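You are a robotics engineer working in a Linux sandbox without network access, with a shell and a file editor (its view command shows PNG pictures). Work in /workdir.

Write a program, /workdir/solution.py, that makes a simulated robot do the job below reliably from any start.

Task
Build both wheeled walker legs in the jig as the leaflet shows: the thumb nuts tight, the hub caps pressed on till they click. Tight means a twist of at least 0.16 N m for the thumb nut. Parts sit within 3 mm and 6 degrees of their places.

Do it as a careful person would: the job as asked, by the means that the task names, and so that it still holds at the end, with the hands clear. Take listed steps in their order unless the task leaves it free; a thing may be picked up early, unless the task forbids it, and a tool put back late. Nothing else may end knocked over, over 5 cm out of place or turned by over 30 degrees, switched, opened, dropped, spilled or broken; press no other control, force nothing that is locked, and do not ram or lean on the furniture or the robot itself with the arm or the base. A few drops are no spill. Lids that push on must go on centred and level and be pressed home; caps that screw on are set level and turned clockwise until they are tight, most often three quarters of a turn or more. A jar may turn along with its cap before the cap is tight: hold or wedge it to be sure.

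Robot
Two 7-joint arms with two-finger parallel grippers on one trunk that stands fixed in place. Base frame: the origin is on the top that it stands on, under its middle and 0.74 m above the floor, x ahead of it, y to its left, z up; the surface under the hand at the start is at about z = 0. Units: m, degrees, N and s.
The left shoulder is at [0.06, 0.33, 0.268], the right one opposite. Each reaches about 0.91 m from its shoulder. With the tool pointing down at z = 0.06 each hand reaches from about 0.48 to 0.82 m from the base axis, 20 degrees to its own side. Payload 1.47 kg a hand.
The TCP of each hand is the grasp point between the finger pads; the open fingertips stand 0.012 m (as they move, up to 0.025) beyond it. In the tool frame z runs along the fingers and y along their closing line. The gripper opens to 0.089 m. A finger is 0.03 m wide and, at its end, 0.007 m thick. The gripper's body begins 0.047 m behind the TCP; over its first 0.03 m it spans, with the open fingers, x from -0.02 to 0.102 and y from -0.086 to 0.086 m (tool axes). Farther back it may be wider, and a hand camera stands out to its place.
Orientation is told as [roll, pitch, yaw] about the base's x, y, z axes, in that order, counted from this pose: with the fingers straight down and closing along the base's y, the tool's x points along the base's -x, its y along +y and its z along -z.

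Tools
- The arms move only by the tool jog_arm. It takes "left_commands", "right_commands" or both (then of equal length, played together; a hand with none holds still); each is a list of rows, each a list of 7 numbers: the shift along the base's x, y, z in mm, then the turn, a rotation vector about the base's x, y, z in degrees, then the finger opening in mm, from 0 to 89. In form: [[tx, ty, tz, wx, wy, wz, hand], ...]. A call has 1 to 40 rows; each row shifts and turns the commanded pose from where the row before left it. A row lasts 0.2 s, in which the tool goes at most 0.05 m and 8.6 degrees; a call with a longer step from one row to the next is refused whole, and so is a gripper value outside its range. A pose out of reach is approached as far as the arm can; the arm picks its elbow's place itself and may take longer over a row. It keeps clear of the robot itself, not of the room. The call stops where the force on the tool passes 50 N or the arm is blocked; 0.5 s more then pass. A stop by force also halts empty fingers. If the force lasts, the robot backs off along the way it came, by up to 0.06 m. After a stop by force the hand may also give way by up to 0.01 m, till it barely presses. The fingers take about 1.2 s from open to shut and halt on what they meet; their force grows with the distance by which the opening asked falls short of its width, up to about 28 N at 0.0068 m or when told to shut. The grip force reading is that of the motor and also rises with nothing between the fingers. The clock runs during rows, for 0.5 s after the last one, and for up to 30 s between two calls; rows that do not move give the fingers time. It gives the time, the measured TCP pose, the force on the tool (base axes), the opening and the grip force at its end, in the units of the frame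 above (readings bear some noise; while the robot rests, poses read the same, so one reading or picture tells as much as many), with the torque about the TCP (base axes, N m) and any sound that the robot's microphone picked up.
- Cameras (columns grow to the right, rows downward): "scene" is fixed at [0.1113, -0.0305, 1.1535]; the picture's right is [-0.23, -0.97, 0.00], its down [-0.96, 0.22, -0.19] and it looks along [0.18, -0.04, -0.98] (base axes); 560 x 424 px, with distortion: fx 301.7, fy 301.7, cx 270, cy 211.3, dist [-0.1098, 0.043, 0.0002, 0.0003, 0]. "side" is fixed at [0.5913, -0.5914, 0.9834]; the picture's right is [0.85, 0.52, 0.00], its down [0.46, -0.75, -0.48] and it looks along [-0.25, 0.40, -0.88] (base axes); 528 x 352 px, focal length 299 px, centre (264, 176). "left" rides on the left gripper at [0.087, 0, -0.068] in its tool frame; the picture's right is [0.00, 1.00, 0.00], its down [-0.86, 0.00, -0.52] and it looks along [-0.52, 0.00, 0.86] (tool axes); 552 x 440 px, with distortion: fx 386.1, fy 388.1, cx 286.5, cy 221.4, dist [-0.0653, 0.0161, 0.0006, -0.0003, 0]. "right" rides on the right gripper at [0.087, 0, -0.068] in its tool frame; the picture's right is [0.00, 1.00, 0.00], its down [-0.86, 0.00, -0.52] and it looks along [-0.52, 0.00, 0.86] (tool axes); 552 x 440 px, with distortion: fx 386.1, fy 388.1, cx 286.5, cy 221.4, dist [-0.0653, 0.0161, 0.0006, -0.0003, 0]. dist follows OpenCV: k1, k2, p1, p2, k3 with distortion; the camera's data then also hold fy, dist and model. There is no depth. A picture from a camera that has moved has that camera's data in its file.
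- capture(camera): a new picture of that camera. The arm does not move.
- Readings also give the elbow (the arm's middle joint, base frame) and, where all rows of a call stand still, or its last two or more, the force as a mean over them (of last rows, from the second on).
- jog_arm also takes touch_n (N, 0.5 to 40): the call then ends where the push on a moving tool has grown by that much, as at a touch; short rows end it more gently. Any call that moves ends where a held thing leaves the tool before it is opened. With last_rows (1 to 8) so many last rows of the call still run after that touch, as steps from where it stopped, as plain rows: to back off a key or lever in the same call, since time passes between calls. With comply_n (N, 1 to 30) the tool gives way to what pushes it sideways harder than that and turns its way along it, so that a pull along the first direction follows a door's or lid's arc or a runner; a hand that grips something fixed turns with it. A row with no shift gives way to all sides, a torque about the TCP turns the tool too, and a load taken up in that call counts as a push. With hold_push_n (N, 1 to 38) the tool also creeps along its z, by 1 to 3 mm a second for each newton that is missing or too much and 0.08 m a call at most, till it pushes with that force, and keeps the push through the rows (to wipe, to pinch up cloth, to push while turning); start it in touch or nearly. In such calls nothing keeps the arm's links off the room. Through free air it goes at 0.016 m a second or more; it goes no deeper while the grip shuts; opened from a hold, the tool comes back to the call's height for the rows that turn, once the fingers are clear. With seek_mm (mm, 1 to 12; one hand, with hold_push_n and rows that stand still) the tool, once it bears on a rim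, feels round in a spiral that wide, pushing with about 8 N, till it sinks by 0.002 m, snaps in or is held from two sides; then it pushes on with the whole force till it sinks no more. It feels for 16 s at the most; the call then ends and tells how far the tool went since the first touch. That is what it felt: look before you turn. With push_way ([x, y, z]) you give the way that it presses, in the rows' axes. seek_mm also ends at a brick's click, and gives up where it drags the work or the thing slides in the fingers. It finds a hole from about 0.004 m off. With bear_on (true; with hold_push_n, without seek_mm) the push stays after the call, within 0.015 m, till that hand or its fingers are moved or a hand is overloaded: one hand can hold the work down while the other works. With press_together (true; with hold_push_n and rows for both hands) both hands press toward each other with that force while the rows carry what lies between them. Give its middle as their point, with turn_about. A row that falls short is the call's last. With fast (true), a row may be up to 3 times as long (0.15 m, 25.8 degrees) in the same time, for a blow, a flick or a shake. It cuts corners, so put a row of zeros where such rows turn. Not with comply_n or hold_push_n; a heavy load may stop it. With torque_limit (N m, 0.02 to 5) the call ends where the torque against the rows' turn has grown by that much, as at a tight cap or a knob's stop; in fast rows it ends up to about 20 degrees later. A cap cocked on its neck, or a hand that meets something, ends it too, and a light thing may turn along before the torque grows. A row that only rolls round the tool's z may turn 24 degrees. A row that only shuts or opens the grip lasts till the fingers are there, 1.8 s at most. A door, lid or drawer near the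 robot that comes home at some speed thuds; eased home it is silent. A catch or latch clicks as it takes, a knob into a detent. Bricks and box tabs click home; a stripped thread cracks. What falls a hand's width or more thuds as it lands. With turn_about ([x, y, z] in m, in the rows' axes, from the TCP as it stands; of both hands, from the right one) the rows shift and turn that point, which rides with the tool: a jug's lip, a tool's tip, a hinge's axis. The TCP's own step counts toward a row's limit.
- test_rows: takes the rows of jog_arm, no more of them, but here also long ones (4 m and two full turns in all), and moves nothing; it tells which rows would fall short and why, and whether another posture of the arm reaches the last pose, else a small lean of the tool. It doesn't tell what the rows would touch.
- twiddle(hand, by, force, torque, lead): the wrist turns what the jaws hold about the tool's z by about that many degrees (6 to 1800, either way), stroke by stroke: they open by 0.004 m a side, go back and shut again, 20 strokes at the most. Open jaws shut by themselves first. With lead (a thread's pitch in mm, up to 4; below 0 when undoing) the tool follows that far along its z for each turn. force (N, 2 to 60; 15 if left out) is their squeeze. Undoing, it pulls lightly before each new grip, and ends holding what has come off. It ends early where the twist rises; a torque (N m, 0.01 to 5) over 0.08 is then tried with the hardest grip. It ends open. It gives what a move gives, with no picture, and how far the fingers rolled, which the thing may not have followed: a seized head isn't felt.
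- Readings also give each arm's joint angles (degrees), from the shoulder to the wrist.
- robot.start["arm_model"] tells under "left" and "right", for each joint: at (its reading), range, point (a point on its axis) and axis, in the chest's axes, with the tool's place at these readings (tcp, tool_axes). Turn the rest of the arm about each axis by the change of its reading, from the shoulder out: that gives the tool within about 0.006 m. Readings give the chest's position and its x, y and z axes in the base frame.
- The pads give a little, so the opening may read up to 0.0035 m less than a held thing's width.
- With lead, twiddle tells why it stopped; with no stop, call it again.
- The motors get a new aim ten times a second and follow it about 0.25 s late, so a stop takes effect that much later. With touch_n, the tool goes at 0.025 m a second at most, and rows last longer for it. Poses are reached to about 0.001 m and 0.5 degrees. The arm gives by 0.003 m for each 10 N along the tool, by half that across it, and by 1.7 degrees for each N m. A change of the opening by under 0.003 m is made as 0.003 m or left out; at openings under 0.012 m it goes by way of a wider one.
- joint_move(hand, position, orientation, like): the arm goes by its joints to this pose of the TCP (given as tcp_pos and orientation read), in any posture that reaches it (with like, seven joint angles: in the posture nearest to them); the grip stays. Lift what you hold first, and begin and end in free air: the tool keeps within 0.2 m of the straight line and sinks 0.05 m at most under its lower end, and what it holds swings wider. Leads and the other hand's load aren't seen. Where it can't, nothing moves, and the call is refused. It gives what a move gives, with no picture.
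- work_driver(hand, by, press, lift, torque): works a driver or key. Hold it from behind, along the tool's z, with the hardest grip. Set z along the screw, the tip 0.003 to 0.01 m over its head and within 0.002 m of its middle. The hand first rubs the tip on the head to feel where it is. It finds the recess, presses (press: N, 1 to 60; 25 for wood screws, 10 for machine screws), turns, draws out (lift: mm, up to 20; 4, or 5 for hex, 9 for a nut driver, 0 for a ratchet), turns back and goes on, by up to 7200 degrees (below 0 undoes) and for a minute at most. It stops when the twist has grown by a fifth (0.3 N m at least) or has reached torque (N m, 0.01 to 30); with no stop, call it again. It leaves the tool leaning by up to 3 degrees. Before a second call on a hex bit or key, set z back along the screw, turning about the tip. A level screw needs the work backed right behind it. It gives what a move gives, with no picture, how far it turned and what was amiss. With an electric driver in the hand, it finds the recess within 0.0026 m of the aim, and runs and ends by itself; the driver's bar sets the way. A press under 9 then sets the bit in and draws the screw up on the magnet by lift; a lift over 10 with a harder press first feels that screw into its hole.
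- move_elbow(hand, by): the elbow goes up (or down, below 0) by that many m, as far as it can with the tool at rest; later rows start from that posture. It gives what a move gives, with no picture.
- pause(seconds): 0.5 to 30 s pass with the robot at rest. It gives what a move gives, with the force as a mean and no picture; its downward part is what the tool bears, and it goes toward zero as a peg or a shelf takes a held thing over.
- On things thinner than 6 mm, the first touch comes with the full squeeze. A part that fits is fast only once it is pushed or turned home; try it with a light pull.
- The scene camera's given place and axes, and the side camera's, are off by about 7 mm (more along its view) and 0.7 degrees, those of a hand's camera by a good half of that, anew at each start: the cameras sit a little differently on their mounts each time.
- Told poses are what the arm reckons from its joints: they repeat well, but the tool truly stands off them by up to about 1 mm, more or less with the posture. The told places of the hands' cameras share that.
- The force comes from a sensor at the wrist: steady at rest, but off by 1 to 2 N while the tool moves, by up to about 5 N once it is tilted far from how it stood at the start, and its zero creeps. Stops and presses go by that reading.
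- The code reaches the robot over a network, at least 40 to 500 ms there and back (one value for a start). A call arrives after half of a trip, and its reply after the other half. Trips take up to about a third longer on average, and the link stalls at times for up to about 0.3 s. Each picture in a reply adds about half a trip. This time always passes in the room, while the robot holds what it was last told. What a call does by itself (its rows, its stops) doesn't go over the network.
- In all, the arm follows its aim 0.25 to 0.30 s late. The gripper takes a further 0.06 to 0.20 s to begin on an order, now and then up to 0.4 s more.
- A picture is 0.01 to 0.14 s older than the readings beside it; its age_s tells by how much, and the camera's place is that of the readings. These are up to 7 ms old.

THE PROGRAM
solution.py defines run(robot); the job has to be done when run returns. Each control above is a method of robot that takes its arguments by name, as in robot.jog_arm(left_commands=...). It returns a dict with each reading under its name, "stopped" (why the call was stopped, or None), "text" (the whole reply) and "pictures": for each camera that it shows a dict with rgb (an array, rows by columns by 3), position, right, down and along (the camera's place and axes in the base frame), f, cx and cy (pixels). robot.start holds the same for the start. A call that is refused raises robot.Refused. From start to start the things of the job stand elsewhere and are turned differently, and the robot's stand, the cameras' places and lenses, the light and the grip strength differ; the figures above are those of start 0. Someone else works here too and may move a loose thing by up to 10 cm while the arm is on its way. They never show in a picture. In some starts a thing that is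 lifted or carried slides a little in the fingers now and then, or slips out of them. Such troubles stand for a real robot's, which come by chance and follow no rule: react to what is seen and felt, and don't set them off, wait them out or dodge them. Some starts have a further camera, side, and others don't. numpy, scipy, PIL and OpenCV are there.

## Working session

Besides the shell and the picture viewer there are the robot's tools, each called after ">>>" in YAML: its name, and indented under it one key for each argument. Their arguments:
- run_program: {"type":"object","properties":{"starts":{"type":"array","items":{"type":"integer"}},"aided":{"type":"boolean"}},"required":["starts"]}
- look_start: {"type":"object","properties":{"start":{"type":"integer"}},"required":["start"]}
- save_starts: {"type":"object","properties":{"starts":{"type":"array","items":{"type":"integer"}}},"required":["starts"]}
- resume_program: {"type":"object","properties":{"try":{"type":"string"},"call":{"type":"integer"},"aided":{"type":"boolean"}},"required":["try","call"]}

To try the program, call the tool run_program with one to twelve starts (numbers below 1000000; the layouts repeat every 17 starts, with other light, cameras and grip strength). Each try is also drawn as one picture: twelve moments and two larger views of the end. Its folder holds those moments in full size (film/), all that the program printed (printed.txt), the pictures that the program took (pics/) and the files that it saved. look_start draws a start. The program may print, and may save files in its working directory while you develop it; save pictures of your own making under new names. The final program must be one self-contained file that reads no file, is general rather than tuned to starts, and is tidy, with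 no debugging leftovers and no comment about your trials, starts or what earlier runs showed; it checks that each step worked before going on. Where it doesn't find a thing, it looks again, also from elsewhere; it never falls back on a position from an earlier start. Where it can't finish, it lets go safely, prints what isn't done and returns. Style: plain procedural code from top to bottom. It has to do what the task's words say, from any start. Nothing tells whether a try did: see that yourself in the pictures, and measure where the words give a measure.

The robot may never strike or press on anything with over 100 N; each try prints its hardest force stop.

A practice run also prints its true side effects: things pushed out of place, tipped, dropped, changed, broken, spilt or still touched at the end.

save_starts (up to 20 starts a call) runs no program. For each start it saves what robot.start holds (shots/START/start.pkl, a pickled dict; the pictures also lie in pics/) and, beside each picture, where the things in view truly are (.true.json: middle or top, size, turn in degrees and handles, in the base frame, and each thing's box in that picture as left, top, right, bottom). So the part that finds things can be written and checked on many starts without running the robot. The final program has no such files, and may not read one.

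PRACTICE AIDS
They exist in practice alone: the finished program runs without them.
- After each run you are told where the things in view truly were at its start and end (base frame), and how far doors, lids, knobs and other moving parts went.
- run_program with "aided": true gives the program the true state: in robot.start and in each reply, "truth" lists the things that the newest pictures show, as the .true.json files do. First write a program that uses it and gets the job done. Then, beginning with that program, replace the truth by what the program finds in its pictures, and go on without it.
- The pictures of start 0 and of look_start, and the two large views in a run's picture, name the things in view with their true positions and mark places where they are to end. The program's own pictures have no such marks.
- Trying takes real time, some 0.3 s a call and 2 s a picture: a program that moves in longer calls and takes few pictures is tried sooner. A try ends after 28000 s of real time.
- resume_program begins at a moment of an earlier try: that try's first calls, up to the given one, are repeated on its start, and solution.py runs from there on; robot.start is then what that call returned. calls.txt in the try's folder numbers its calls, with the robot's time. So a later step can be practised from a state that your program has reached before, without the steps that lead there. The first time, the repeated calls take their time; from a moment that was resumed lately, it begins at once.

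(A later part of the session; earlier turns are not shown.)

>>> run_program:
  starts: [1,3,4,7,8,9]
  aided: true

```text
start 1: the program ran to its end; ended at 620 s after 276 calls; force stops 0; side effects: none; picture: runs/022_start1/film.png
truly, at the start (base frame, m): walker leg middle [0.397, -0.22, 0.045], turned -88.0 degrees; spacer middle [0.443, 0.304, 0.026], turned -90.0 degrees; ball bearing middle [0.444, 0.362, 0.024], turned -90.0 degrees; walker wheel middle [0.206, 0.231, 0.018], turned -154.0 degrees; ball bearing middle [0.444, 0.42, 0.024], turned -90.0 degrees; walker leg middle [0.423, -0.298, 0.045], turned -87.0 degrees; spacer middle [0.435, -0.371, 0.026], turned -94.0 degrees; ball bearing middle [0.431, -0.429, 0.024], turned -94.0 degrees; walker wheel middle [0.398, 0.141, 0.018], turned -117.0 degrees; ball bearing middle [0.426, -0.487, 0.024], turned -94.0 degrees; thumb nut middle [0.217, 0.089, 0.006], turned 112.0 degrees; hub cap middle [0.677, 0.299, 0.013], turned 150.0 degrees; thumb nut middle [0.271, -0.474, 0.006], turned -174.0 degrees; hub cap middle [0.548, -0.374, 0.013], turned -5.0 degrees; walker leaflet middle [0.679, -0.06, 0.133], turned -90.0 degrees; right parts board middle [0.431, -0.429, 0.013], turned -94.0 degrees
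truly, at the end (base frame, m): walker leg middle [0.397, -0.22, 0.045], turned -88.0 degrees; spacer middle [0.443, 0.304, 0.026], turned -90.0 degrees; ball bearing middle [0.444, 0.362, 0.024], turned -90.0 degrees; walker wheel middle [0.206, 0.231, 0.018], turned -154.0 degrees; ball bearing middle [0.444, 0.42, 0.024], turned -90.0 degrees; walker leg middle [0.39, -0.301, 0.045], turned -90.0 degrees; spacer middle [0.435, -0.371, 0.026], turned -94.0 degrees; ball bearing middle [0.431, -0.429, 0.024], turned -94.0 degrees; walker wheel middle [0.398, 0.141, 0.018], turned -117.0 degrees; ball bearing middle [0.426, -0.487, 0.024], turned -94.0 degrees; thumb nut middle [0.217, 0.089, 0.006], turned 112.0 degrees; hub cap middle [0.677, 0.299, 0.013], turned 150.0 degrees; thumb nut middle [0.271, -0.474, 0.006], turned -174.0 degrees; hub cap middle [0.578, -0.463, 0.013], turned 140.0 degrees; right parts board middle [0.431, -0.429, 0.013], turned -94.0 degrees; walker leaflet middle [0.679, -0.06, 0.133], turned -90.0 degrees

start 3: the program ran to its end; ended at 665 s after 354 calls; force stops 0; side effects: none; picture: runs/022_start3/film.png
truly, at the start (base frame, m): walker leg middle [0.327, -0.177, 0.045], turned -90.0 degrees; spacer middle [0.432, 0.364, 0.026], turned -82.0 degrees; ball bearing middle [0.423, 0.421, 0.024], turned -82.0 degrees; walker wheel middle [0.251, 0.447, 0.018], turned 19.0 degrees; ball bearing middle [0.415, 0.479, 0.024], turned -82.0 degrees; walker leg middle [0.297, -0.373, 0.045], turned 172.0 degrees; spacer middle [0.412, -0.259, 0.026], turned -92.0 degrees; ball bearing middle [0.41, -0.317, 0.024], turned -92.0 degrees; walker wheel middle [0.405, 0.188, 0.018], turned -66.0 degrees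; ball bearing middle [0.408, -0.375, 0.024], turned -92.0 degrees; thumb nut middle [0.542, 0.294, 0.006], turned 91.0 degrees; hub cap middle [0.593, 0.369, 0.013], turned 17.0 degrees; thumb nut middle [0.6, -0.315, 0.006], turned -30.0 degrees; hub cap middle [0.195, -0.359, 0.013], turned -148.0 degrees; walker leaflet middle [0.608, 0.002, 0.133], turned -88.0 degrees; right parts board middle [0.41, -0.317, 0.013], turned -92.0 degrees
truly, at the end (base frame, m): walker leg middle [0.34, 0.062, 0.057], turned -90.0 degrees; spacer middle [0.432, 0.364, 0.026], turned -82.0 degrees; ball bearing middle [0.423, 0.421, 0.024], turned -82.0 degrees; walker wheel middle [0.251, 0.447, 0.018], turned 19.0 degrees; ball bearing middle [0.415, 0.479, 0.024], turned -82.0 degrees; walker leg middle [0.433, 0.022, 0.066], turned -128.0 degrees; spacer middle [0.34, -0.19, 0.006], turned -102.0 degrees; ball bearing middle [0.41, -0.317, 0.024], turned -92.0 degrees; walker wheel middle [0.405, 0.188, 0.018], turned -66.0 degrees; ball bearing middle [0.408, -0.375, 0.024], turned -92.0 degrees; thumb nut middle [0.542, 0.294, 0.006], turned 91.0 degrees; hub cap middle [0.593, 0.369, 0.013], turned 17.0 degrees; thumb nut middle [0.309, 0.138, 0.006], turned 35.0 degrees; hub cap middle [0.183, -0.357, 0.013], turned -150.0 degrees; left parts board middle [0.423, 0.421, 0.013], turned -82.0 degrees; walker leaflet middle [0.61, 0.004, 0.133], turned -88.0 degrees

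start 4: the program ran to its end; ended at 649 s after 366 calls; force stops 0; side effects: none; picture: runs/022_start4/film.png
truly, at the start (base frame, m): walker leg middle [0.341, -0.316, 0.045], turned -81.0 degrees; spacer middle [0.362, 0.227, 0.026], turned -72.0 degrees; ball bearing middle [0.344, 0.282, 0.024], turned -72.0 degrees; walker wheel middle [0.128, 0.129, 0.018], turned 17.0 degrees; ball bearing middle [0.327, 0.337, 0.024], turned -72.0 degrees; walker leg middle [0.2, -0.556, 0.045], turned 152.0 degrees; spacer middle [0.335, -0.418, 0.026], turned -84.0 degrees; ball bearing middle [0.341, -0.476, 0.024], turned -84.0 degrees; walker wheel middle [0.405, 0.087, 0.018], turned -152.0 degrees; ball bearing middle [0.348, -0.534, 0.024], turned -84.0 degrees; thumb nut middle [0.282, 0.159, 0.006], turned -118.0 degrees; hub cap middle [0.562, 0.207, 0.013], turned 169.0 degrees; thumb nut middle [0.6, -0.442, 0.006], turned 7.0 degrees; hub cap middle [0.517, -0.562, 0.013], turned 70.0 degrees; walker leaflet middle [0.629, -0.11, 0.133], turned -90.0 degrees; right parts board middle [0.341, -0.476, 0.013], turned -84.0 degrees
truly, at the end (base frame, m): walker leg middle [0.34, -0.038, 0.057], turned -90.0 degrees; spacer middle [0.362, 0.227, 0.026], turned -72.0 degrees; ball bearing middle [0.344, 0.282, 0.024], turned -72.0 degrees; walker wheel middle [0.128, 0.129, 0.018], turned 17.0 degrees; ball bearing middle [0.327, 0.337, 0.024], turned -72.0 degrees; walker leg middle [0.329, -0.159, 0.065], turned -101.0 degrees; spacer middle [0.335, -0.418, 0.026], turned -84.0 degrees; ball bearing middle [0.219, -0.138, 0.117], turned -53.0 degrees; walker wheel middle [0.405, 0.087, 0.018], turned -152.0 degrees; ball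 bearing middle [0.348, -0.534, 0.024], turned -84.0 degrees; thumb nut middle [0.282, 0.159, 0.006], turned -118.0 degrees; hub cap middle [0.562, 0.207, 0.013], turned 169.0 degrees; thumb nut middle [0.6, -0.442, 0.006], turned 7.0 degrees; hub cap middle [0.517, -0.562, 0.013], turned 70.0 degrees; walker leaflet middle [0.629, -0.11, 0.133], turned -90.0 degrees; left parts board middle [0.344, 0.282, 0.013], turned -72.0 degrees

start 7: the program ran to its end; ended at 648 s after 285 calls; force stops 0; side effects: none; picture: runs/022_start7/film.png
truly, at the start (base frame, m): walker leg middle [0.217, -0.04, 0.045], turned -4.0 degrees; spacer middle [0.435, 0.276, 0.026], turned -99.0 degrees; ball bearing middle [0.443, 0.333, 0.024], turned -99.0 degrees; walker wheel middle [0.095, 0.17, 0.018], turned -16.0 degrees; ball bearing middle [0.452, 0.39, 0.024], turned -99.0 degrees; walker leg middle [0.261, -0.255, 0.045], turned -84.0 degrees; spacer middle [0.56, -0.305, 0.026], turned -111.0 degrees; ball bearing middle [0.539, -0.359, 0.024], turned -111.0 degrees; walker wheel middle [0.426, 0.145, 0.018], turned -30.0 degrees; ball bearing middle [0.518, -0.413, 0.024], turned -111.0 degrees; thumb nut middle [0.338, 0.312, 0.006], turned -157.0 degrees; hub cap middle [0.536, 0.276, 0.013], turned 71.0 degrees; thumb nut middle [0.486, -0.194, 0.006], turned -132.0 degrees; hub cap middle [0.354, -0.492, 0.013], turned -24.0 degrees; walker leaflet middle [0.664, -0.015, 0.133], turned -93.0 degrees; right parts board middle [0.539, -0.359, 0.013], turned -111.0 degrees
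truly, at the end (base frame, m): walker leg middle [0.217, -0.04, 0.045], turned -4.0 degrees; spacer middle [0.269, 0.12, 0.006], turned 78.0 degrees; ball bearing middle [0.443, 0.333, 0.024], turned -99.0 degrees; walker wheel middle [0.095, 0.17, 0.018], turned -16.0 degrees; ball bearing middle [0.452, 0.39, 0.024], turned -99.0 degrees; walker leg middle [0.261, -0.255, 0.045], turned -84.0 degrees; walker wheel middle [0.426, 0.145, 0.018], turned -30.0 degrees; thumb nut middle [0.33, 0.36, 0.006], turned 58.0 degrees; hub cap middle [0.566, 0.387, 0.013], turned 38.0 degrees; thumb nut middle [0.486, -0.194, 0.006], turned -132.0 degrees; hub cap middle [0.354, -0.492, 0.013], turned -24.0 degrees; left parts board middle [0.443, 0.333, 0.013], turned -99.0 degrees; walker leaflet middle [0.664, -0.015, 0.133], turned -93.0 degrees

start 8: the program ran to its end; ended at 469 s after 237 calls; force stops 0; side effects: none; picture: runs/022_start8/film.png
truly, at the start (base frame, m): walker leg middle [0.389, -0.209, 0.045], turned 87.0 degrees; spacer middle [0.476, 0.32, 0.026], turned -60.0 degrees; ball bearing middle [0.447, 0.37, 0.024], turned -60.0 degrees; walker wheel middle [0.235, 0.218, 0.018], turned 125.0 degrees; ball bearing middle [0.418, 0.42, 0.024], turned -60.0 degrees; walker leg middle [0.27, -0.418, 0.045], turned 176.0 degrees; spacer middle [0.454, -0.291, 0.026], turned -84.0 degrees; ball bearing middle [0.46, -0.349, 0.024], turned -84.0 degrees; walker wheel middle [0.48, 0.153, 0.018], turned -96.0 degrees; ball bearing middle [0.465, -0.406, 0.024], turned -84.0 degrees; thumb nut middle [0.356, 0.133, 0.006], turned 46.0 degrees; hub cap middle [0.623, 0.269, 0.013], turned 103.0 degrees; thumb nut middle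 [0.333, -0.398, 0.006], turned 85.0 degrees; hub cap middle [0.424, -0.481, 0.013], turned 14.0 degrees; walker leaflet middle [0.678, -0.078, 0.133], turned -89.0 degrees; right parts board middle [0.46, -0.349, 0.013], turned -84.0 degrees
truly, at the end (base frame, m): walker leg middle [0.389, -0.209, 0.045], turned 87.0 degrees; spacer middle [0.476, 0.32, 0.026], turned -60.0 degrees; ball bearing middle [0.447, 0.37, 0.024], turned -60.0 degrees; walker wheel middle [0.235, 0.218, 0.018], turned 125.0 degrees; ball bearing middle [0.418, 0.42, 0.024], turned -60.0 degrees; walker leg middle [0.267, -0.512, 0.045], turned -150.0 degrees; spacer middle [0.454, -0.291, 0.026], turned -84.0 degrees; ball bearing middle [0.46, -0.349, 0.024], turned -84.0 degrees; walker wheel middle [0.48, 0.153, 0.018], turned -96.0 degrees; ball bearing middle [0.465, -0.406, 0.024], turned -84.0 degrees; thumb nut middle [0.356, 0.133, 0.006], turned 46.0 degrees; hub cap middle [0.623, 0.269, 0.013], turned 103.0 degrees; thumb nut middle [0.353, -0.36, 0.006], turned 44.0 degrees; hub cap middle [0.424, -0.481, 0.013], turned 14.0 degrees; right parts board middle [0.46, -0.349, 0.013], turned -84.0 degrees; left parts board middle [0.447, 0.37, 0.013], turned -60.0 degrees

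start 9: the program ran to its end; ended at 560 s after 248 calls; force stops 0; side effects: none; picture: runs/022_start9/film.png
truly, at the start (base frame, m): walker leg middle [0.306, -0.166, 0.045], turned -96.0 degrees; spacer middle [0.391, 0.331, 0.026], turned -98.0 degrees; ball bearing middle [0.399, 0.389, 0.024], turned -98.0 degrees; walker wheel middle [0.211, 0.404, 0.018], turned -16.0 degrees; ball bearing middle [0.407, 0.446, 0.024], turned -98.0 degrees; walker leg middle [0.31, -0.255, 0.045], turned -86.0 degrees; spacer middle [0.354, -0.337, 0.026], turned -73.0 degrees; ball bearing middle [0.371, -0.392, 0.024], turned -73.0 degrees; walker wheel middle [0.42, 0.205, 0.018], turned -90.0 degrees; ball bearing middle [0.388, -0.448, 0.024], turned -73.0 degrees; thumb nut middle [0.218, 0.145, 0.006], turned -40.0 degrees; hub cap middle [0.524, 0.415, 0.013], turned -148.0 degrees; thumb nut middle [0.259, -0.327, 0.006], turned 38.0 degrees; hub cap middle [0.503, -0.245, 0.013], turned 165.0 degrees; walker leaflet middle [0.626, 0.032, 0.133], turned -92.0 degrees; right parts board middle [0.371, -0.392, 0.013], turned -73.0 degrees
truly, at the end (base frame, m): walker leg middle [0.341, 0.062, 0.057], turned -90.0 degrees; spacer middle [0.391, 0.331, 0.026], turned -98.0 degrees; ball bearing middle [0.399, 0.389, 0.024], turned -98.0 degrees; walker wheel middle [0.211, 0.404, 0.018], turned -16.0 degrees; ball bearing middle [0.407, 0.446, 0.024], turned -98.0 degrees; walker leg middle [0.34, -0.082, 0.057], turned -90.0 degrees; spacer middle [0.354, -0.337, 0.026], turned -73.0 degrees; ball bearing middle [0.371, -0.392, 0.024], turned -73.0 degrees; walker wheel middle [0.34, 0.2, 0.018], turned -84.0 degrees; ball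 bearing middle [0.388, -0.448, 0.024], turned -73.0 degrees; thumb nut middle [0.218, 0.145, 0.006], turned -40.0 degrees; hub cap middle [0.34, -0.22, 0.013], turned 61.0 degrees; thumb nut middle [0.259, -0.327, 0.006], turned 38.0 degrees; hub cap middle [0.503, -0.245, 0.013], turned 165.0 degrees; right parts board middle [0.371, -0.392, 0.013], turned -73.0 degrees; walker leaflet middle [0.626, 0.032, 0.133], turned -92.0 degrees
```

```bash
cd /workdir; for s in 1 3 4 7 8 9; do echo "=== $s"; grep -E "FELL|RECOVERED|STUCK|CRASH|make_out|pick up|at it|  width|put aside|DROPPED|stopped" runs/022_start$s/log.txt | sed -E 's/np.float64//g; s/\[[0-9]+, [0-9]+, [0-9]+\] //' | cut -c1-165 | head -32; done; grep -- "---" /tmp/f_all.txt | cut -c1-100
```

```text
=== 1
[97 t192 r322] DROPPED leg [389.73, -125.42, 69.63]
[101 t198 r330] ===== FELL leg 1 [([0.397, -0.22, 0.045], 0), ([0.39, -0.159, 0.052], 50)]
[111 t218 r364] make_out leg [389.73, -125.42, 69.63] [0.93, 0.75] [390.1, -135.2, 32.8] lean 49 proof 6.3 | [390.1, -135.1, 31.8] lean 106 proof 2.0 | [390.0, -135.
[111 t218 r367] pick up ('right', (2.9), 0.0384, [390.2, -138.84, 53.3], array([-0.  , -0.17, -0.98]))
[116 t241 r395]    at it [-0.1, -0.36, -0.0] [ 0.3  0.1 -0.1] final [ 0.    0.63 -0.78] [-0.0, -8.8, 31.73]
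[117 t243 r399]    width 0.0247
[118 t245 r404]     jog_arm stopped: stopped in row 9 (right hand): the held thing left the tool; the commanded pose is now the {}
[118 t245 r404] DROPPED leg [389.85, -125.17, 118.51]
[130 t267 r446] make_out leg [389.85, -125.17, 118.51] [0.95, 0.8] [390.3, -134.8, 30.6] lean 20 proof 8.8 | [390.3, -134.8, 30.7] lean 104 proof 2.9 | [390.4, -134.
[130 t267 r448] pick up ('left', (2.5), 0.0384, [380.36, -134.76, 49.1], array([-0.,  0., -1.]))
[137 t298 r485]    at it [0.04, 0.36, 0.8] [ 0.  -0.2  0.5] final [ 0.    0.35 -0.94] [10.0, -4.87, 31.64]
[138 t300 r488]    width 0.0247
[144 t321 r534] put aside leg [389.85, -300.13, 0.0] foot [390.33, -300.95, 0.67]
[157 t346 r573] make_out leg [389.85, -300.13, 0.0] [0.77, 0.76] [390.5, -301.3, 14.1] lean 1 proof 6.9 | [390.9, -301.2, 14.2] lean 97 proof 1.7 | [405.8, -301.3, 1
[158 t346 r582] RECOVERED leg [390.5, -301.29, 0.0] [([0.397, -0.22, 0.045], 0), ([0.39, -0.301, 0.045], 0)]
[171 t379 r628] DROPPED cap [562.62, -374.32, 84.18]
[175 t384 r636] ===== FELL cap 0 []
[185 t401 r661] make_out cap [562.62, -374.32, 84.18] [0.32, 0.32] 
[196 t424 r700] make_out cap [683.5, -359.5, 6.0] [1.0, 1.0, 1.0, 1.0] [689.2, -361.1, 12.9] lean 180 proof 4.6 | [689.3, -361.3, 16.1] lean 0 proof 2.0 | [688.2, -3
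[196 t424 r702] pick up ('right', (24.5), 0.059, [680.7, -375.79, 28.15], array([ 0.74,  0.  , -0.67]))
[201 t447 r731]    at it [-0.2, -0.01, 0.15] [ 1.3  0.3 -0.6] final [-0.53  0.   -0.85] [13.2, 0.0, 43.9]
[202 t449 r734]    width 0.0456
[209 t473 r777] put aside cap [569.85, -480.13, 0.0] foot [570.18, -480.3, -0.36]
[222 t493 r809] make_out cap [569.85, -480.13, 0.0] [1.0, 1.0, 0.93, 0.93] [565.7, -482.6, 22.6] lean 90 proof 2.1 | [563.6, -484.1, 22.6] lean 90 proof 1.4 | [562.8
[222 t493 r811] pick up ('right', (2.7), 0.059, [573.61, -475.92, 36.01], array([-0.41,  0.  , -0.91]))
[227 t514 r832]    at it [0.19, -0.38, -0.21] [ 0.2 -0.2 -0.1] final [ 0.83  0.   -0.56] [-17.98, 0.0, 25.9]
[228 t516 r836]    width 0.0456
[234 t539 r874] put aside cap [569.85, -480.13, 0.0] foot [570.34, -480.1, -0.31]
[247 t559 r902] make_out cap [569.85, -480.13, 0.0] [0.96, 0.96, 1.0, 1.0] [568.5, -476.2, 12.9] lean 0 proof 2.4 | [568.6, -476.2, 9.2] lean 180 proof 1.0 | [569.5,
[248 t559 r908] RECOVERED cap [568.55, -476.16, 0.0] [([0.677, 0.299, 0.013], 0), ([0.569, -0.476, 0.013], 0)]
[261 t590 r947] DROPPED cap [586.08, -461.23, 107.53]
[262 t592 r949]     jog_arm stopped:  {'heard': 'thud'}
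=== 3
[210 t369 r624] DROPPED spacer [224.89, -81.68, 106.59]
[214 t374 r631] ===== FELL spacer 1 [([0.432, 0.364, 0.026], 0), ([0.225, -0.081, 0.046], 0)]
[224 t394 r660] make_out spacer [224.89, -81.68, 106.59] [0.79, 0.77, 0.59, 0.55] [224.7, -81.3, 45.8] lean 0 proof 2.4 | [234.2, -81.2, 23.5] lean 86 proof 0.8 | [2
[224 t394 r664] pick up ('right', (3.6), 0.028999999999999998, [224.66, -81.29, 67.99], array([ 0.,  0., -1.]))
[229 t413 r685]    at it [-0.16, -0.21, 0.31] [-0.1 -0.2  0.1] final [ 0.  0. -1.] [0.0, 0.0, 28.22]
[230 t415 r688]    width 0.0152
[236 t433 r720] put aside spacer [339.63, -189.92, 0.0] foot [339.73, -189.74, -0.02]
[249 t456 r752] make_out spacer [339.63, -189.92, 0.0] [0.43, 0.38, 0.83, 0.51] [339.6, -189.4, 6.1] lean 0 proof 5.6 | [343.3, -189.3, 5.5] lean 31 proof 2.1 | [338
[250 t456 r756] RECOVERED spacer [339.59, -189.42, 0.0] [([0.432, 0.364, 0.026], 0), ([0.34, -0.19, 0.006], 0)]
[273 t496 r817] DROPPED nut [224.72, -80.93, 107.81]
[277 t500 r823] ===== FELL nut 1 [([0.542, 0.294, 0.006], 0), ([0.225, -0.082, 0.104], 0)]
[287 t518 r852] make_out nut [224.72, -80.93, 107.81] [0.99, 0.97, 0.98, 0.91] [224.7, -81.6, 104.3] lean 0 proof 3.1 | [225.3, -80.8, 104.8] lean 40 proof 0.6 | [22
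[287 t518 r856] pick up ('right', (1.0), 0.039, [224.67, -81.61, 126.44], array([ 0.,  0., -1.]))
[292 t536 r873]    at it [-0.07, 0.81, -0.14] [-0.3 -0.4  0.1] final [ 0.  0. -1.] [0.0, 0.0, 28.44]
[293 t538 r875]    width 0.0253
[298 t549 r897] put aside nut [309.63, -159.92, 0.0] foot [309.5, -159.02, 86.16]
[303 t558 r914] put aside nut [339.63, -249.92, 0.0] foot [339.34, -249.28, 85.76]
[308 t568 r936] put aside nut [519.63, -429.92, 0.0] foot [520.03, -429.85, 86.06]
[313 t578 r956] put aside nut [459.63, -429.92, 0.0] foot [460.1, -430.32, 86.06]
[318 t588 r976] put aside nut [309.63, -459.92, 0.0] foot [310.7, -459.78, 85.96]
[323 t598 r998] put aside nut [369.63, -459.92, 0.0] foot [370.9, -460.0, 88.46]
[328 t607 r1024] put aside nut [339.63, -399.92, 0.0] foot [339.93, -400.19, 85.66]
[333 t616 r1046] put aside nut [339.63, -309.92, 0.0] foot [339.49, -310.07, 85.66]
[340 t638 r1088] put aside nut [309.63, 140.08, 0.0] foot [309.66, 140.26, 1.06]
[353 t660 r1118] make_out nut [309.63, 140.08, 0.0] [1.0, 1.0, 0.99, 0.98] [309.1, 138.3, 6.1] lean 0 proof 3.5 | [309.1, 138.3, 7.6] lean 180 proof 0.7 | [309.7, 13
[354 t660 r1122] RECOVERED nut [309.14, 138.27, 0.0] [([0.542, 0.294, 0.006], 0), ([0.309, 0.138, 0.006], 0)]
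=== 4
[152 t251 r450] DROPPED bearing [225.26, -181.21, 107.34]
[156 t255 r458] ===== FELL bearing 1 [([0.344, 0.282, 0.024], 0), ([0.327, 0.337, 0.024], 0), ([0.225, -0.181, 0.101], 4), ([0.348, -0.534, 0.024], 0)]
[168 t274 r492] make_out bearing [225.26, -181.21, 107.34] [0.93, 0.93, 0.9, 0.55] [225.2, -181.9, 100.5] lean 0 proof 3.8 | [197.3, -182.9, 24.4] lean 65 proof 1.0 
[168 t274 r495] pick up ('left', (3.3), 0.034999999999999996, [225.17, -181.93, 123.62], array([ 0.,  0., -1.]))
[173 t290 r516]    at it [-0.27, 0.13, 0.88] [ 0.1  0.2 -0.1] final [ 0.  0. -1.] [0.0, 0.0, 26.62]
[174 t292 r519]    width 0.0216
[176 t296 r530]     joint_move stopped: stopped (left hand): the held thing left the tool; the commanded pose is now the measured  {}
[176 t296 r530] DROPPED bearing [266.85, -90.36, 179.19]
[187 t314 r557] make_out bearing [266.85, -90.36, 179.19] [0.89, 0.88] [233.2, -61.4, 16.3] lean 76 proof 0.4 | [232.2, -58.0, 19.1] lean 77 proof 0.0 || true [0.219
[211 t356 r625] make_out bearing [197.5, -22.0, 6.0] [0.98, 0.97, 0.38, 0.37] [197.3, -38.4, 24.2] lean 70 proof 1.1 | [197.7, -38.7, 24.4] lean 106 proof 1.1 || tru
[222 t378 r659] make_out bearing [127.0, -73.5, 6.0] [0.37, 0.36] 
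[267 t453 r778] make_out bearing [202.0, -182.0, 6.0] [0.99, 0.97, 0.4, 0.33] [218.6, -204.6, 17.1] lean 86 proof 0.8 | [228.1, -204.7, 17.0] lean 94 proof 0.5 | [19
[276 t472 r811] make_out bearing [177.5, -2.0, 6.0] [0.97, 0.97, 0.35, 0.35] [196.0, -37.0, 23.1] lean 75 proof 0.6 | [196.4, -35.1, 18.5] lean 94 proof 0.5 || true 
[287 t495 r844] make_out bearing [336.5, -200.5, 6.0] [0.57, 0.56] [345.2, -230.8, 2.2] lean 114 proof 0.1 || true [0.219, -0.138] z[0.11, 0.123] tilt 17 yaw -53.0
[300 t519 r879] make_out bearing [77.5, -180.5, 6.0] [0.33, 0.33] 
[309 t536 r902] make_out bearing [229.0, -57.5, 6.0] [0.92, 0.92, 0.38, 0.34] [197.2, -38.2, 24.5] lean 64 proof 0.9 | [197.2, -38.3, 24.8] lean 112 proof 0.7 || tru
[319 t555 r927] make_out bearing [145.5, -105.5, 6.0] [0.33, 0.32] 
[328 t573 r955] make_out bearing [462.0, -157.0, 6.0] [1.0, 1.0, 0.31, 0.31] [488.6, -183.7, 10.4] lean 84 proof 0.6 | [488.5, -183.6, 10.3] lean 96 proof 0.5 | [461
[337 t591 r979] make_out bearing [351.0, -101.5, 6.0] [0.47, 0.43] 
[346 t608 r1002] make_out bearing [461.5, -204.5, 6.0] [0.99, 0.99, 0.33, 0.32] [461.9, -203.2, 22.5] lean 76 proof 0.7 | [461.5, -203.4, 17.0] lean 90 proof 0.5 | [
[355 t627 r1035] make_out bearing [487.5, -183.0, 6.0] [1.0, 1.0, 0.31, 0.3] [465.7, -161.4, 16.8] lean 87 proof 0.8 | [488.3, -182.5, 7.5] lean 82 proof 0.5 | [461.
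[364 t645 r1060] make_out bearing [462.0, -54.5, 6.0] [0.97, 0.96, 0.38, 0.31] [462.1, -60.0, 26.4] lean 117 proof 0.5 | [462.3, -61.7, 22.9] lean 81 proof 0.3 | [47
[365 t645 r1064] STUCK a bearing cannot be found [([0.344, 0.282, 0.024], 0), ([0.327, 0.337, 0.024], 0), ([0.219, -0.138, 0.117], 17), ([0.348, -0.534, 0.024], 0)]
=== 7
[88 t167 r301] DROPPED cap [527.35, 298.01, 92.94]
[89 t168 r304]     jog_arm stopped:  {'heard': 'thud'}
[92 t171 r310] ===== FELL cap 0 []
[102 t190 r344] make_out cap [527.35, 298.01, 92.94] [0.32, 0.32, 0.38, 0.35] [556.2, 237.7, 16.8] lean 50 proof 0.3 || None
[112 t212 r381] make_out cap [561.5, 241.0, 6.0] [0.98, 0.98, 1.0, 1.0] [555.0, 235.8, 12.7] lean 180 proof 4.6 | [555.1, 235.8, 14.3] lean 0 proof 2.0 | [556.0, 236
[112 t212 r385] pick up ('left', (26.3), 0.059, [546.54, 250.44, 27.95], array([ 0.74,  0.  , -0.67]))
[117 t237 r415]    at it [0.06, -0.44, 0.85] [ 1.   0.7 -0.3] final [-0.53  0.   -0.85] [13.2, 0.0, 43.9]
[118 t239 r418]    width 0.0452
[125 t261 r464] put aside cap [299.42, 149.91, 0.0] foot [299.21, 149.89, -1.74]
[139 t289 r509] make_out cap [299.42, 149.91, 0.0] [1.0, 1.0, 0.96, 0.96] [303.3, 151.4, 22.8] lean 90 proof 2.3 | [305.3, 153.0, 22.8] lean 90 proof 1.5 | [304.7, 1
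[139 t289 r511] pick up ('left', (3.5), 0.059, [295.32, 144.82, 36.25], array([-0.41,  0.  , -0.91]))
[144 t312 r545]    at it [0.58, -0.52, -0.35] [-0.3 -1.1  0.2] final [ 0.83  0.   -0.56] [-17.83, 0.0, 25.8]
[145 t314 r548]    width 0.0452
[151 t336 r590] put aside cap [569.42, 389.91, 0.0] foot [569.46, 390.37, -0.11]
[165 t358 r628] make_out cap [569.42, 389.91, 0.0] [0.97, 0.97, 1.0, 1.0] [566.1, 386.0, 12.7] lean 0 proof 2.4 | [566.2, 386.0, 8.9] lean 180 proof 1.0 | [564.7, 38
[166 t358 r634] RECOVERED cap [566.13, 385.99, 0.0] [([0.566, 0.387, 0.013], 0), ([0.354, -0.492, 0.013], 0)]
[179 t389 r682] DROPPED spacer [448.03, 267.51, 69.98]
[183 t394 r691] ===== FELL spacer 0 [([0.562, 0.337, 0.008], 90)]
[193 t410 r714] make_out spacer [448.03, 267.51, 69.98] [0.41, 0.4, 0.34, 0.32] 
[202 t429 r742] make_out spacer [563.0, 337.5, 6.0] [0.7, 0.67, 0.4, 0.35] [561.4, 336.6, 7.8] lean 90 proof 1.9 | [561.4, 336.5, 7.8] lean 91 proof 1.8 | [560.5, 33
[202 t429 r745] pick up ('left', (5.5), 0.028999999999999998, [554.54, 328.02, 28.32], array([-0.14,  0.  , -0.99]))
[207 t454 r777]    at it [0.36, 0.28, 0.48] [ 0.1 -0.6  0.7] final [ 0.83  0.   -0.56] [-15.36, 0.0, 26.82]
[208 t456 r779]    width 0.0158
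[214 t475 r820] put aside spacer [269.42, 119.91, 0.0] foot [269.49, 119.88, 0.19]
[229 t513 r868] make_out spacer [269.42, 119.91, 0.0] [0.47, 0.45, 0.78, 0.43] [269.3, 119.3, 5.8] lean 0 proof 6.1 | [267.4, 122.1, 5.8] lean 29 proof 1.8 | [268.1,
[230 t513 r873] RECOVERED spacer [269.26, 119.31, 0.0] [([0.269, 0.12, 0.006], 180), ([0.56, -0.305, 0.026], 0)]
[245 t550 r916] DROPPED nut [341.11, 329.07, 59.82]
[249 t555 r923] ===== FELL nut 0 [([0.338, 0.328, 0.013], 90), ([0.486, -0.194, 0.006], 0)]
[259 t572 r954] make_out nut [341.11, 329.07, 59.82] [0.99, 0.98, 0.65, 0.65] [338.1, 326.9, 13.0] lean 90 proof 2.7 | [337.4, 324.2, 13.1] lean 90 proof 1.6 | [337.
[259 t572 r956] pick up ('left', (4.3), 0.039, [334.0, 310.96, 30.34], array([-0.41,  0.  , -0.91]))
[264 t596 r982]    at it [0.7, 0.54, -0.14] [-0.3 -1.1  0.4] final [ 0.83  0.   -0.56] [-15.07, 0.0, 27.33]
[265 t599 r984]    width 0.0257
=== 8
[111 t202 r365] DROPPED leg [389.97, -125.75, 70.1]
[115 t207 r372] ===== FELL leg 1 [([0.389, -0.209, 0.045], 0), ([0.39, -0.155, 0.053], 49)]
[126 t227 r408] make_out leg [389.97, -125.75, 70.1] [0.94, 0.76] [391.0, -131.1, 32.9] lean 47 proof 5.9 | [390.7, -131.1, 32.2] lean 109 proof 1.9 | [391.1, -131.3
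[126 t227 r411] pick up ('left', (2.4), 0.0384, [380.89, -134.46, 53.19], array([-0.  , -0.17, -0.98]))
[131 t250 r444]    at it [0.61, 0.56, 0.11] [ 0.1  0.1 -0.6] final [ 0.    0.61 -0.8 ] [10.0, -8.49, 31.77]
[132 t252 r448]    width 0.0249
[139 t275 r494] put aside leg [359.92, 300.0, 0.0] foot [359.92, 299.47, 0.6]
[152 t292 r530] make_out leg [359.92, 300.0, 0.0] [0.74, 0.73] [359.6, 300.3, 14.0] lean 1 proof 6.9 | [362.3, 285.4, 14.5] lean 97 proof 2.5 | [359.7, 300.4, 14.4] 
[153 t292 r538] RECOVERED leg [359.6, 300.3, 0.0] [([0.389, -0.209, 0.045], 0), ([0.359, 0.3, 0.045], 0)]
[167 t325 r586] DROPPED leg [390.29, 18.12, 71.03]
[171 t330 r592] ===== FELL leg 1 [([0.389, -0.209, 0.045], 0), ([0.391, -0.015, 0.05], 56)]
[182 t353 r630] make_out leg [390.29, 18.12, 71.03] [0.95, 0.76] [390.4, 11.8, 32.6] lean 56 proof 5.8 | [390.2, 11.8, 32.3] lean 117 proof 2.1 | [390.4, 11.7, 31.8]
[182 t353 r633] pick up ('right', (2.7), 0.0384, [380.5, 8.09, 53.24], array([-0.  , -0.17, -0.98]))
[187 t375 r659]    at it [-0.4, -0.79, 0.86] [ 0.3  0.1 -0.3] final [ 0.    0.71 -0.71] [10.0, -10.0, 30.98]
[188 t376 r661]    width 0.0249
[195 t398 r699] put aside leg [269.92, -510.0, 0.0] foot [269.66, -510.08, 1.1]
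[208 t415 r732] make_out leg [269.92, -510.0, 0.0] [0.74, 0.72] [268.2, -511.9, 14.0] lean 1 proof 6.9 | [268.1, -512.0, 13.6] lean 101 proof 1.5 | [268.2, -512.0, 1
[209 t415 r739] RECOVERED leg [268.15, -511.92, 0.0] [([0.389, -0.209, 0.045], 0), ([0.267, -0.512, 0.045], 0)]
[222 t445 r777] DROPPED nut [342.56, -379.62, 89.33]
[226 t449 r785] ===== FELL nut 0 [([0.356, 0.133, 0.006], 0), ([0.353, -0.36, 0.006], 0)]
[236 t464 r810] make_out nut [342.56, -379.62, 89.33] [1.0, 1.0, 1.0, 1.0] [354.0, -359.6, 6.5] lean 0 proof 3.4 | [354.3, -360.5, 7.4] lean 37 proof 0.9 | [354.1, -
[237 t464 r818] RECOVERED nut [354.04, -359.65, 0.0] [([0.356, 0.133, 0.006], 0), ([0.353, -0.36, 0.006], 0)]
=== 9
[148 t318 r510] DROPPED wheel [223.94, 62.68, 106.55]
[152 t323 r519] ===== FELL wheel 1 [([0.211, 0.404, 0.018], 0), ([0.225, 0.063, 0.058], 0)]
[162 t344 r550] make_out wheel [223.94, 62.68, 106.55] [0.99, 0.99, 1.0, 1.0] [225.2, 63.0, 57.5] lean 0 proof 2.3 || true [0.225, 0.063] z[0.04, 0.076] tilt 0 yaw -
[162 t344 r553] pick up ('left', (0.1), 0.059, [225.2, 63.04, 85.76], array([ 0.,  0., -1.]))
[167 t363 r576]    at it [0.1, -0.44, -1.06] [-0.3  0.2  0.2] final [ 0.  0. -1.] [0.0, 0.0, 46.3]
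[168 t364 r579]    width 0.0464
[174 t384 r619] put aside wheel [339.66, 199.94, 0.0] foot [340.07, 199.55, -1.2]
[187 t411 r658] make_out wheel [339.66, 199.94, 0.0] [0.99, 0.99, 0.99, 0.99] [339.5, 199.9, 17.8] lean 0 proof 3.6 || true [0.34, 0.2] z[0.0, 0.036] tilt 0 yaw -84.
[188 t411 r661] RECOVERED wheel [339.49, 199.91, 0.0] [([0.211, 0.404, 0.018], 0), ([0.34, 0.2, 0.018], 0)]
[207 t455 r729] DROPPED cap [224.59, 62.78, 106.73]
[211 t460 r736] ===== FELL cap 1 [([0.225, 0.064, 0.093], 0), ([0.503, -0.245, 0.013], 0)]
[221 t482 r768] make_out cap [224.59, 62.78, 106.73] [1.0, 0.99, 1.0, 1.0] [225.3, 64.2, 92.8] lean 0 proof 1.9 | [225.2, 64.2, 89.5] lean 180 proof 0.8 | [224.4, 62
[221 t482 r771] pick up ('left', (0.1), 0.059, [225.26, 64.19, 111.13], array([ 0.,  0., -1.]))
[226 t501 r794]    at it [-0.06, 0.01, -0.93] [-0.4 -0.4  0.3] final [ 0.  0. -1.] [0.0, 0.0, 31.3]
[227 t503 r797]    width 0.0452
[233 t525 r840] put aside cap [339.66, -220.06, 0.0] foot [339.68, -220.45, -0.8]
[247 t555 r879] make_out cap [339.66, -220.06, 0.0] [1.0, 1.0, 1.0, 1.0] [339.6, -220.6, 13.0] lean 0 proof 2.4 | [339.6, -220.6, 9.3] lean 179 proof 1.0 | [341.0, -
[248 t555 r883] RECOVERED cap [339.6, -220.62, 0.0] [([0.34, -0.22, 0.013], 0), ([0.503, -0.245, 0.013], 0)]
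--- 0 seed 0: done clock 843 cpu 29 mingap 0.031 flips 0
--- 1 seed 0: done clock 835 cpu 28 mingap 0.031 flips 0
--- 2 seed 0: done clock 841 cpu 30 mingap 0.020 flips 0
--- 3 seed 0: done clock 854 cpu 30 mingap 0.026 flips 1
--- 4 seed 0: done clock 851 cpu 33 mingap 0.025 flips 0
--- 5 seed 0: done clock 895 cpu 32 mingap 0.023 flips 1
--- 6 seed 0: done clock 905 cpu 31 mingap 0.008 flips 1
--- 7 seed 0: done clock 881 cpu 35 mingap 0.031 flips 0
--- 8 seed 0: done clock 830 cpu 28 mingap 0.031 flips 0
--- 9 seed 0: done clock 885 cpu 30 mingap 0.031 flips 1
--- 10 seed 0: done clock 993 cpu 40 mingap 0.008 flips 2
--- 11 seed 0: done clock 843 cpu 29 mingap 0.031 flips 1
--- 12 seed 0: done clock 836 cpu 23 mingap 0.030 flips 0
--- 13 seed 0: done clock 901 cpu 29 mingap 0.029 flips 1
--- 14 seed 0: done clock 837 cpu 27 mingap 0.022 flips 0
--- 15 seed 0: done clock 847 cpu 28 mingap 0.022 flips 0
--- 16 seed 0: done clock 838 cpu 27 mingap 0.031 flips 1
```

```bash
cd /workdir; grep -H "DROPPED" runs/01[1-7]_*/log.txt | cut -c6-140; for d in runs/019_*; do grep -H "left the tool" $d/calls.txt | cut -c6-150; done; head -3 runs/019_start209/calls.txt | cut -c1-200
```

```text
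015_start125/log.txt:[156 t294 r680] DROPPED [154.5, -428.0, 54.0]
015_start131/log.txt:[373 t725 r1741] DROPPED [434.1, 44.6, 117.0]
016_start129/log.txt:[317 t575 r1131] DROPPED [124.9, 17.1, 185.0]
016_start135/log.txt:[218 t412 r742] DROPPED [298.6, 180.0, 183.6]
016_start135/log.txt:[270 t504 r903] DROPPED [274.7, 12.0, 185.0]
017_start135/log.txt:[166 t324 r641] DROPPED [379.2, -132.6, 93.1]
017_start137/log.txt:[104 t178 r456] DROPPED [379.8, 12.0, 60.1]
017_start139/log.txt:[129 t232 r523] DROPPED [329.4, -82.4, 59.7]
017_start139/log.txt:[218 t376 r760] DROPPED [224.2, -82.2, 146.8]
017_start139/log.txt:[347 t602 r1185] DROPPED [223.2, -83.1, 144.6]
017_start145/log.txt:[373 t699 r1372] DROPPED [210.0, 404.2, 127.2]
017_start162/log.txt:[694 t1216 r2511] DROPPED [306.5, -91.4, 191.1]
1 3.8 s joint_move
2 4.7 s jog_arm
3 5.8 s pause
```

```bash
cd /workdir; for d in runs/019_*; do echo $d $(stat -c %y $d/solution.py | cut -c12-19) $(stat -c %y $d/calls.txt | cut -c12-19) $(tail -1 $d/calls.txt | cut -c1-30); done; sed -n '/^def standing/,/^def give_up_grip/p' src/e_job.py | head -5
```

```text
runs/019_start205 11:24:57 00:00:00 651 1193.0 s jog_arm
runs/019_start206 11:24:20 00:00:00 699 1288.2 s jog_arm
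runs/019_start207 11:24:33 00:00:00 523 866.6 s capture
runs/019_start208 11:24:17 00:00:00 738 1334.8 s jog_arm
runs/019_start209 11:24:36 00:00:00 807 1639.8 s jog_arm
runs/019_start210 11:24:58 00:00:00 703 1249.0 s jog_arm
runs/019_start211 11:24:20 00:00:00 708 1268.9 s jog_arm
runs/019_start212 11:24:38 00:00:00 698 1422.8 s jog_arm
runs/019_start213 11:24:37 00:00:00 732 1386.4 s jog_arm
runs/019_start214 11:24:52 00:00:00 763 1445.5 s jog_arm
runs/019_start215 11:24:19 00:00:00 673 1143.7 s jog_arm
runs/019_start216 11:24:57 00:00:00 657 1182.6 s jog_arm
def standing(fallen):
    """The fallen part as a thing on the table or on a peg, if it stands upright there."""
    foot = fallen.middle - UP * PARTS[fallen.kind].height / 2
    reversible = fallen.kind in REVERSIBLE
    upright = fallen.axes[2, 2] > 0.997 or (reversible and fallen.axes[2, 2] < -0.997)
```

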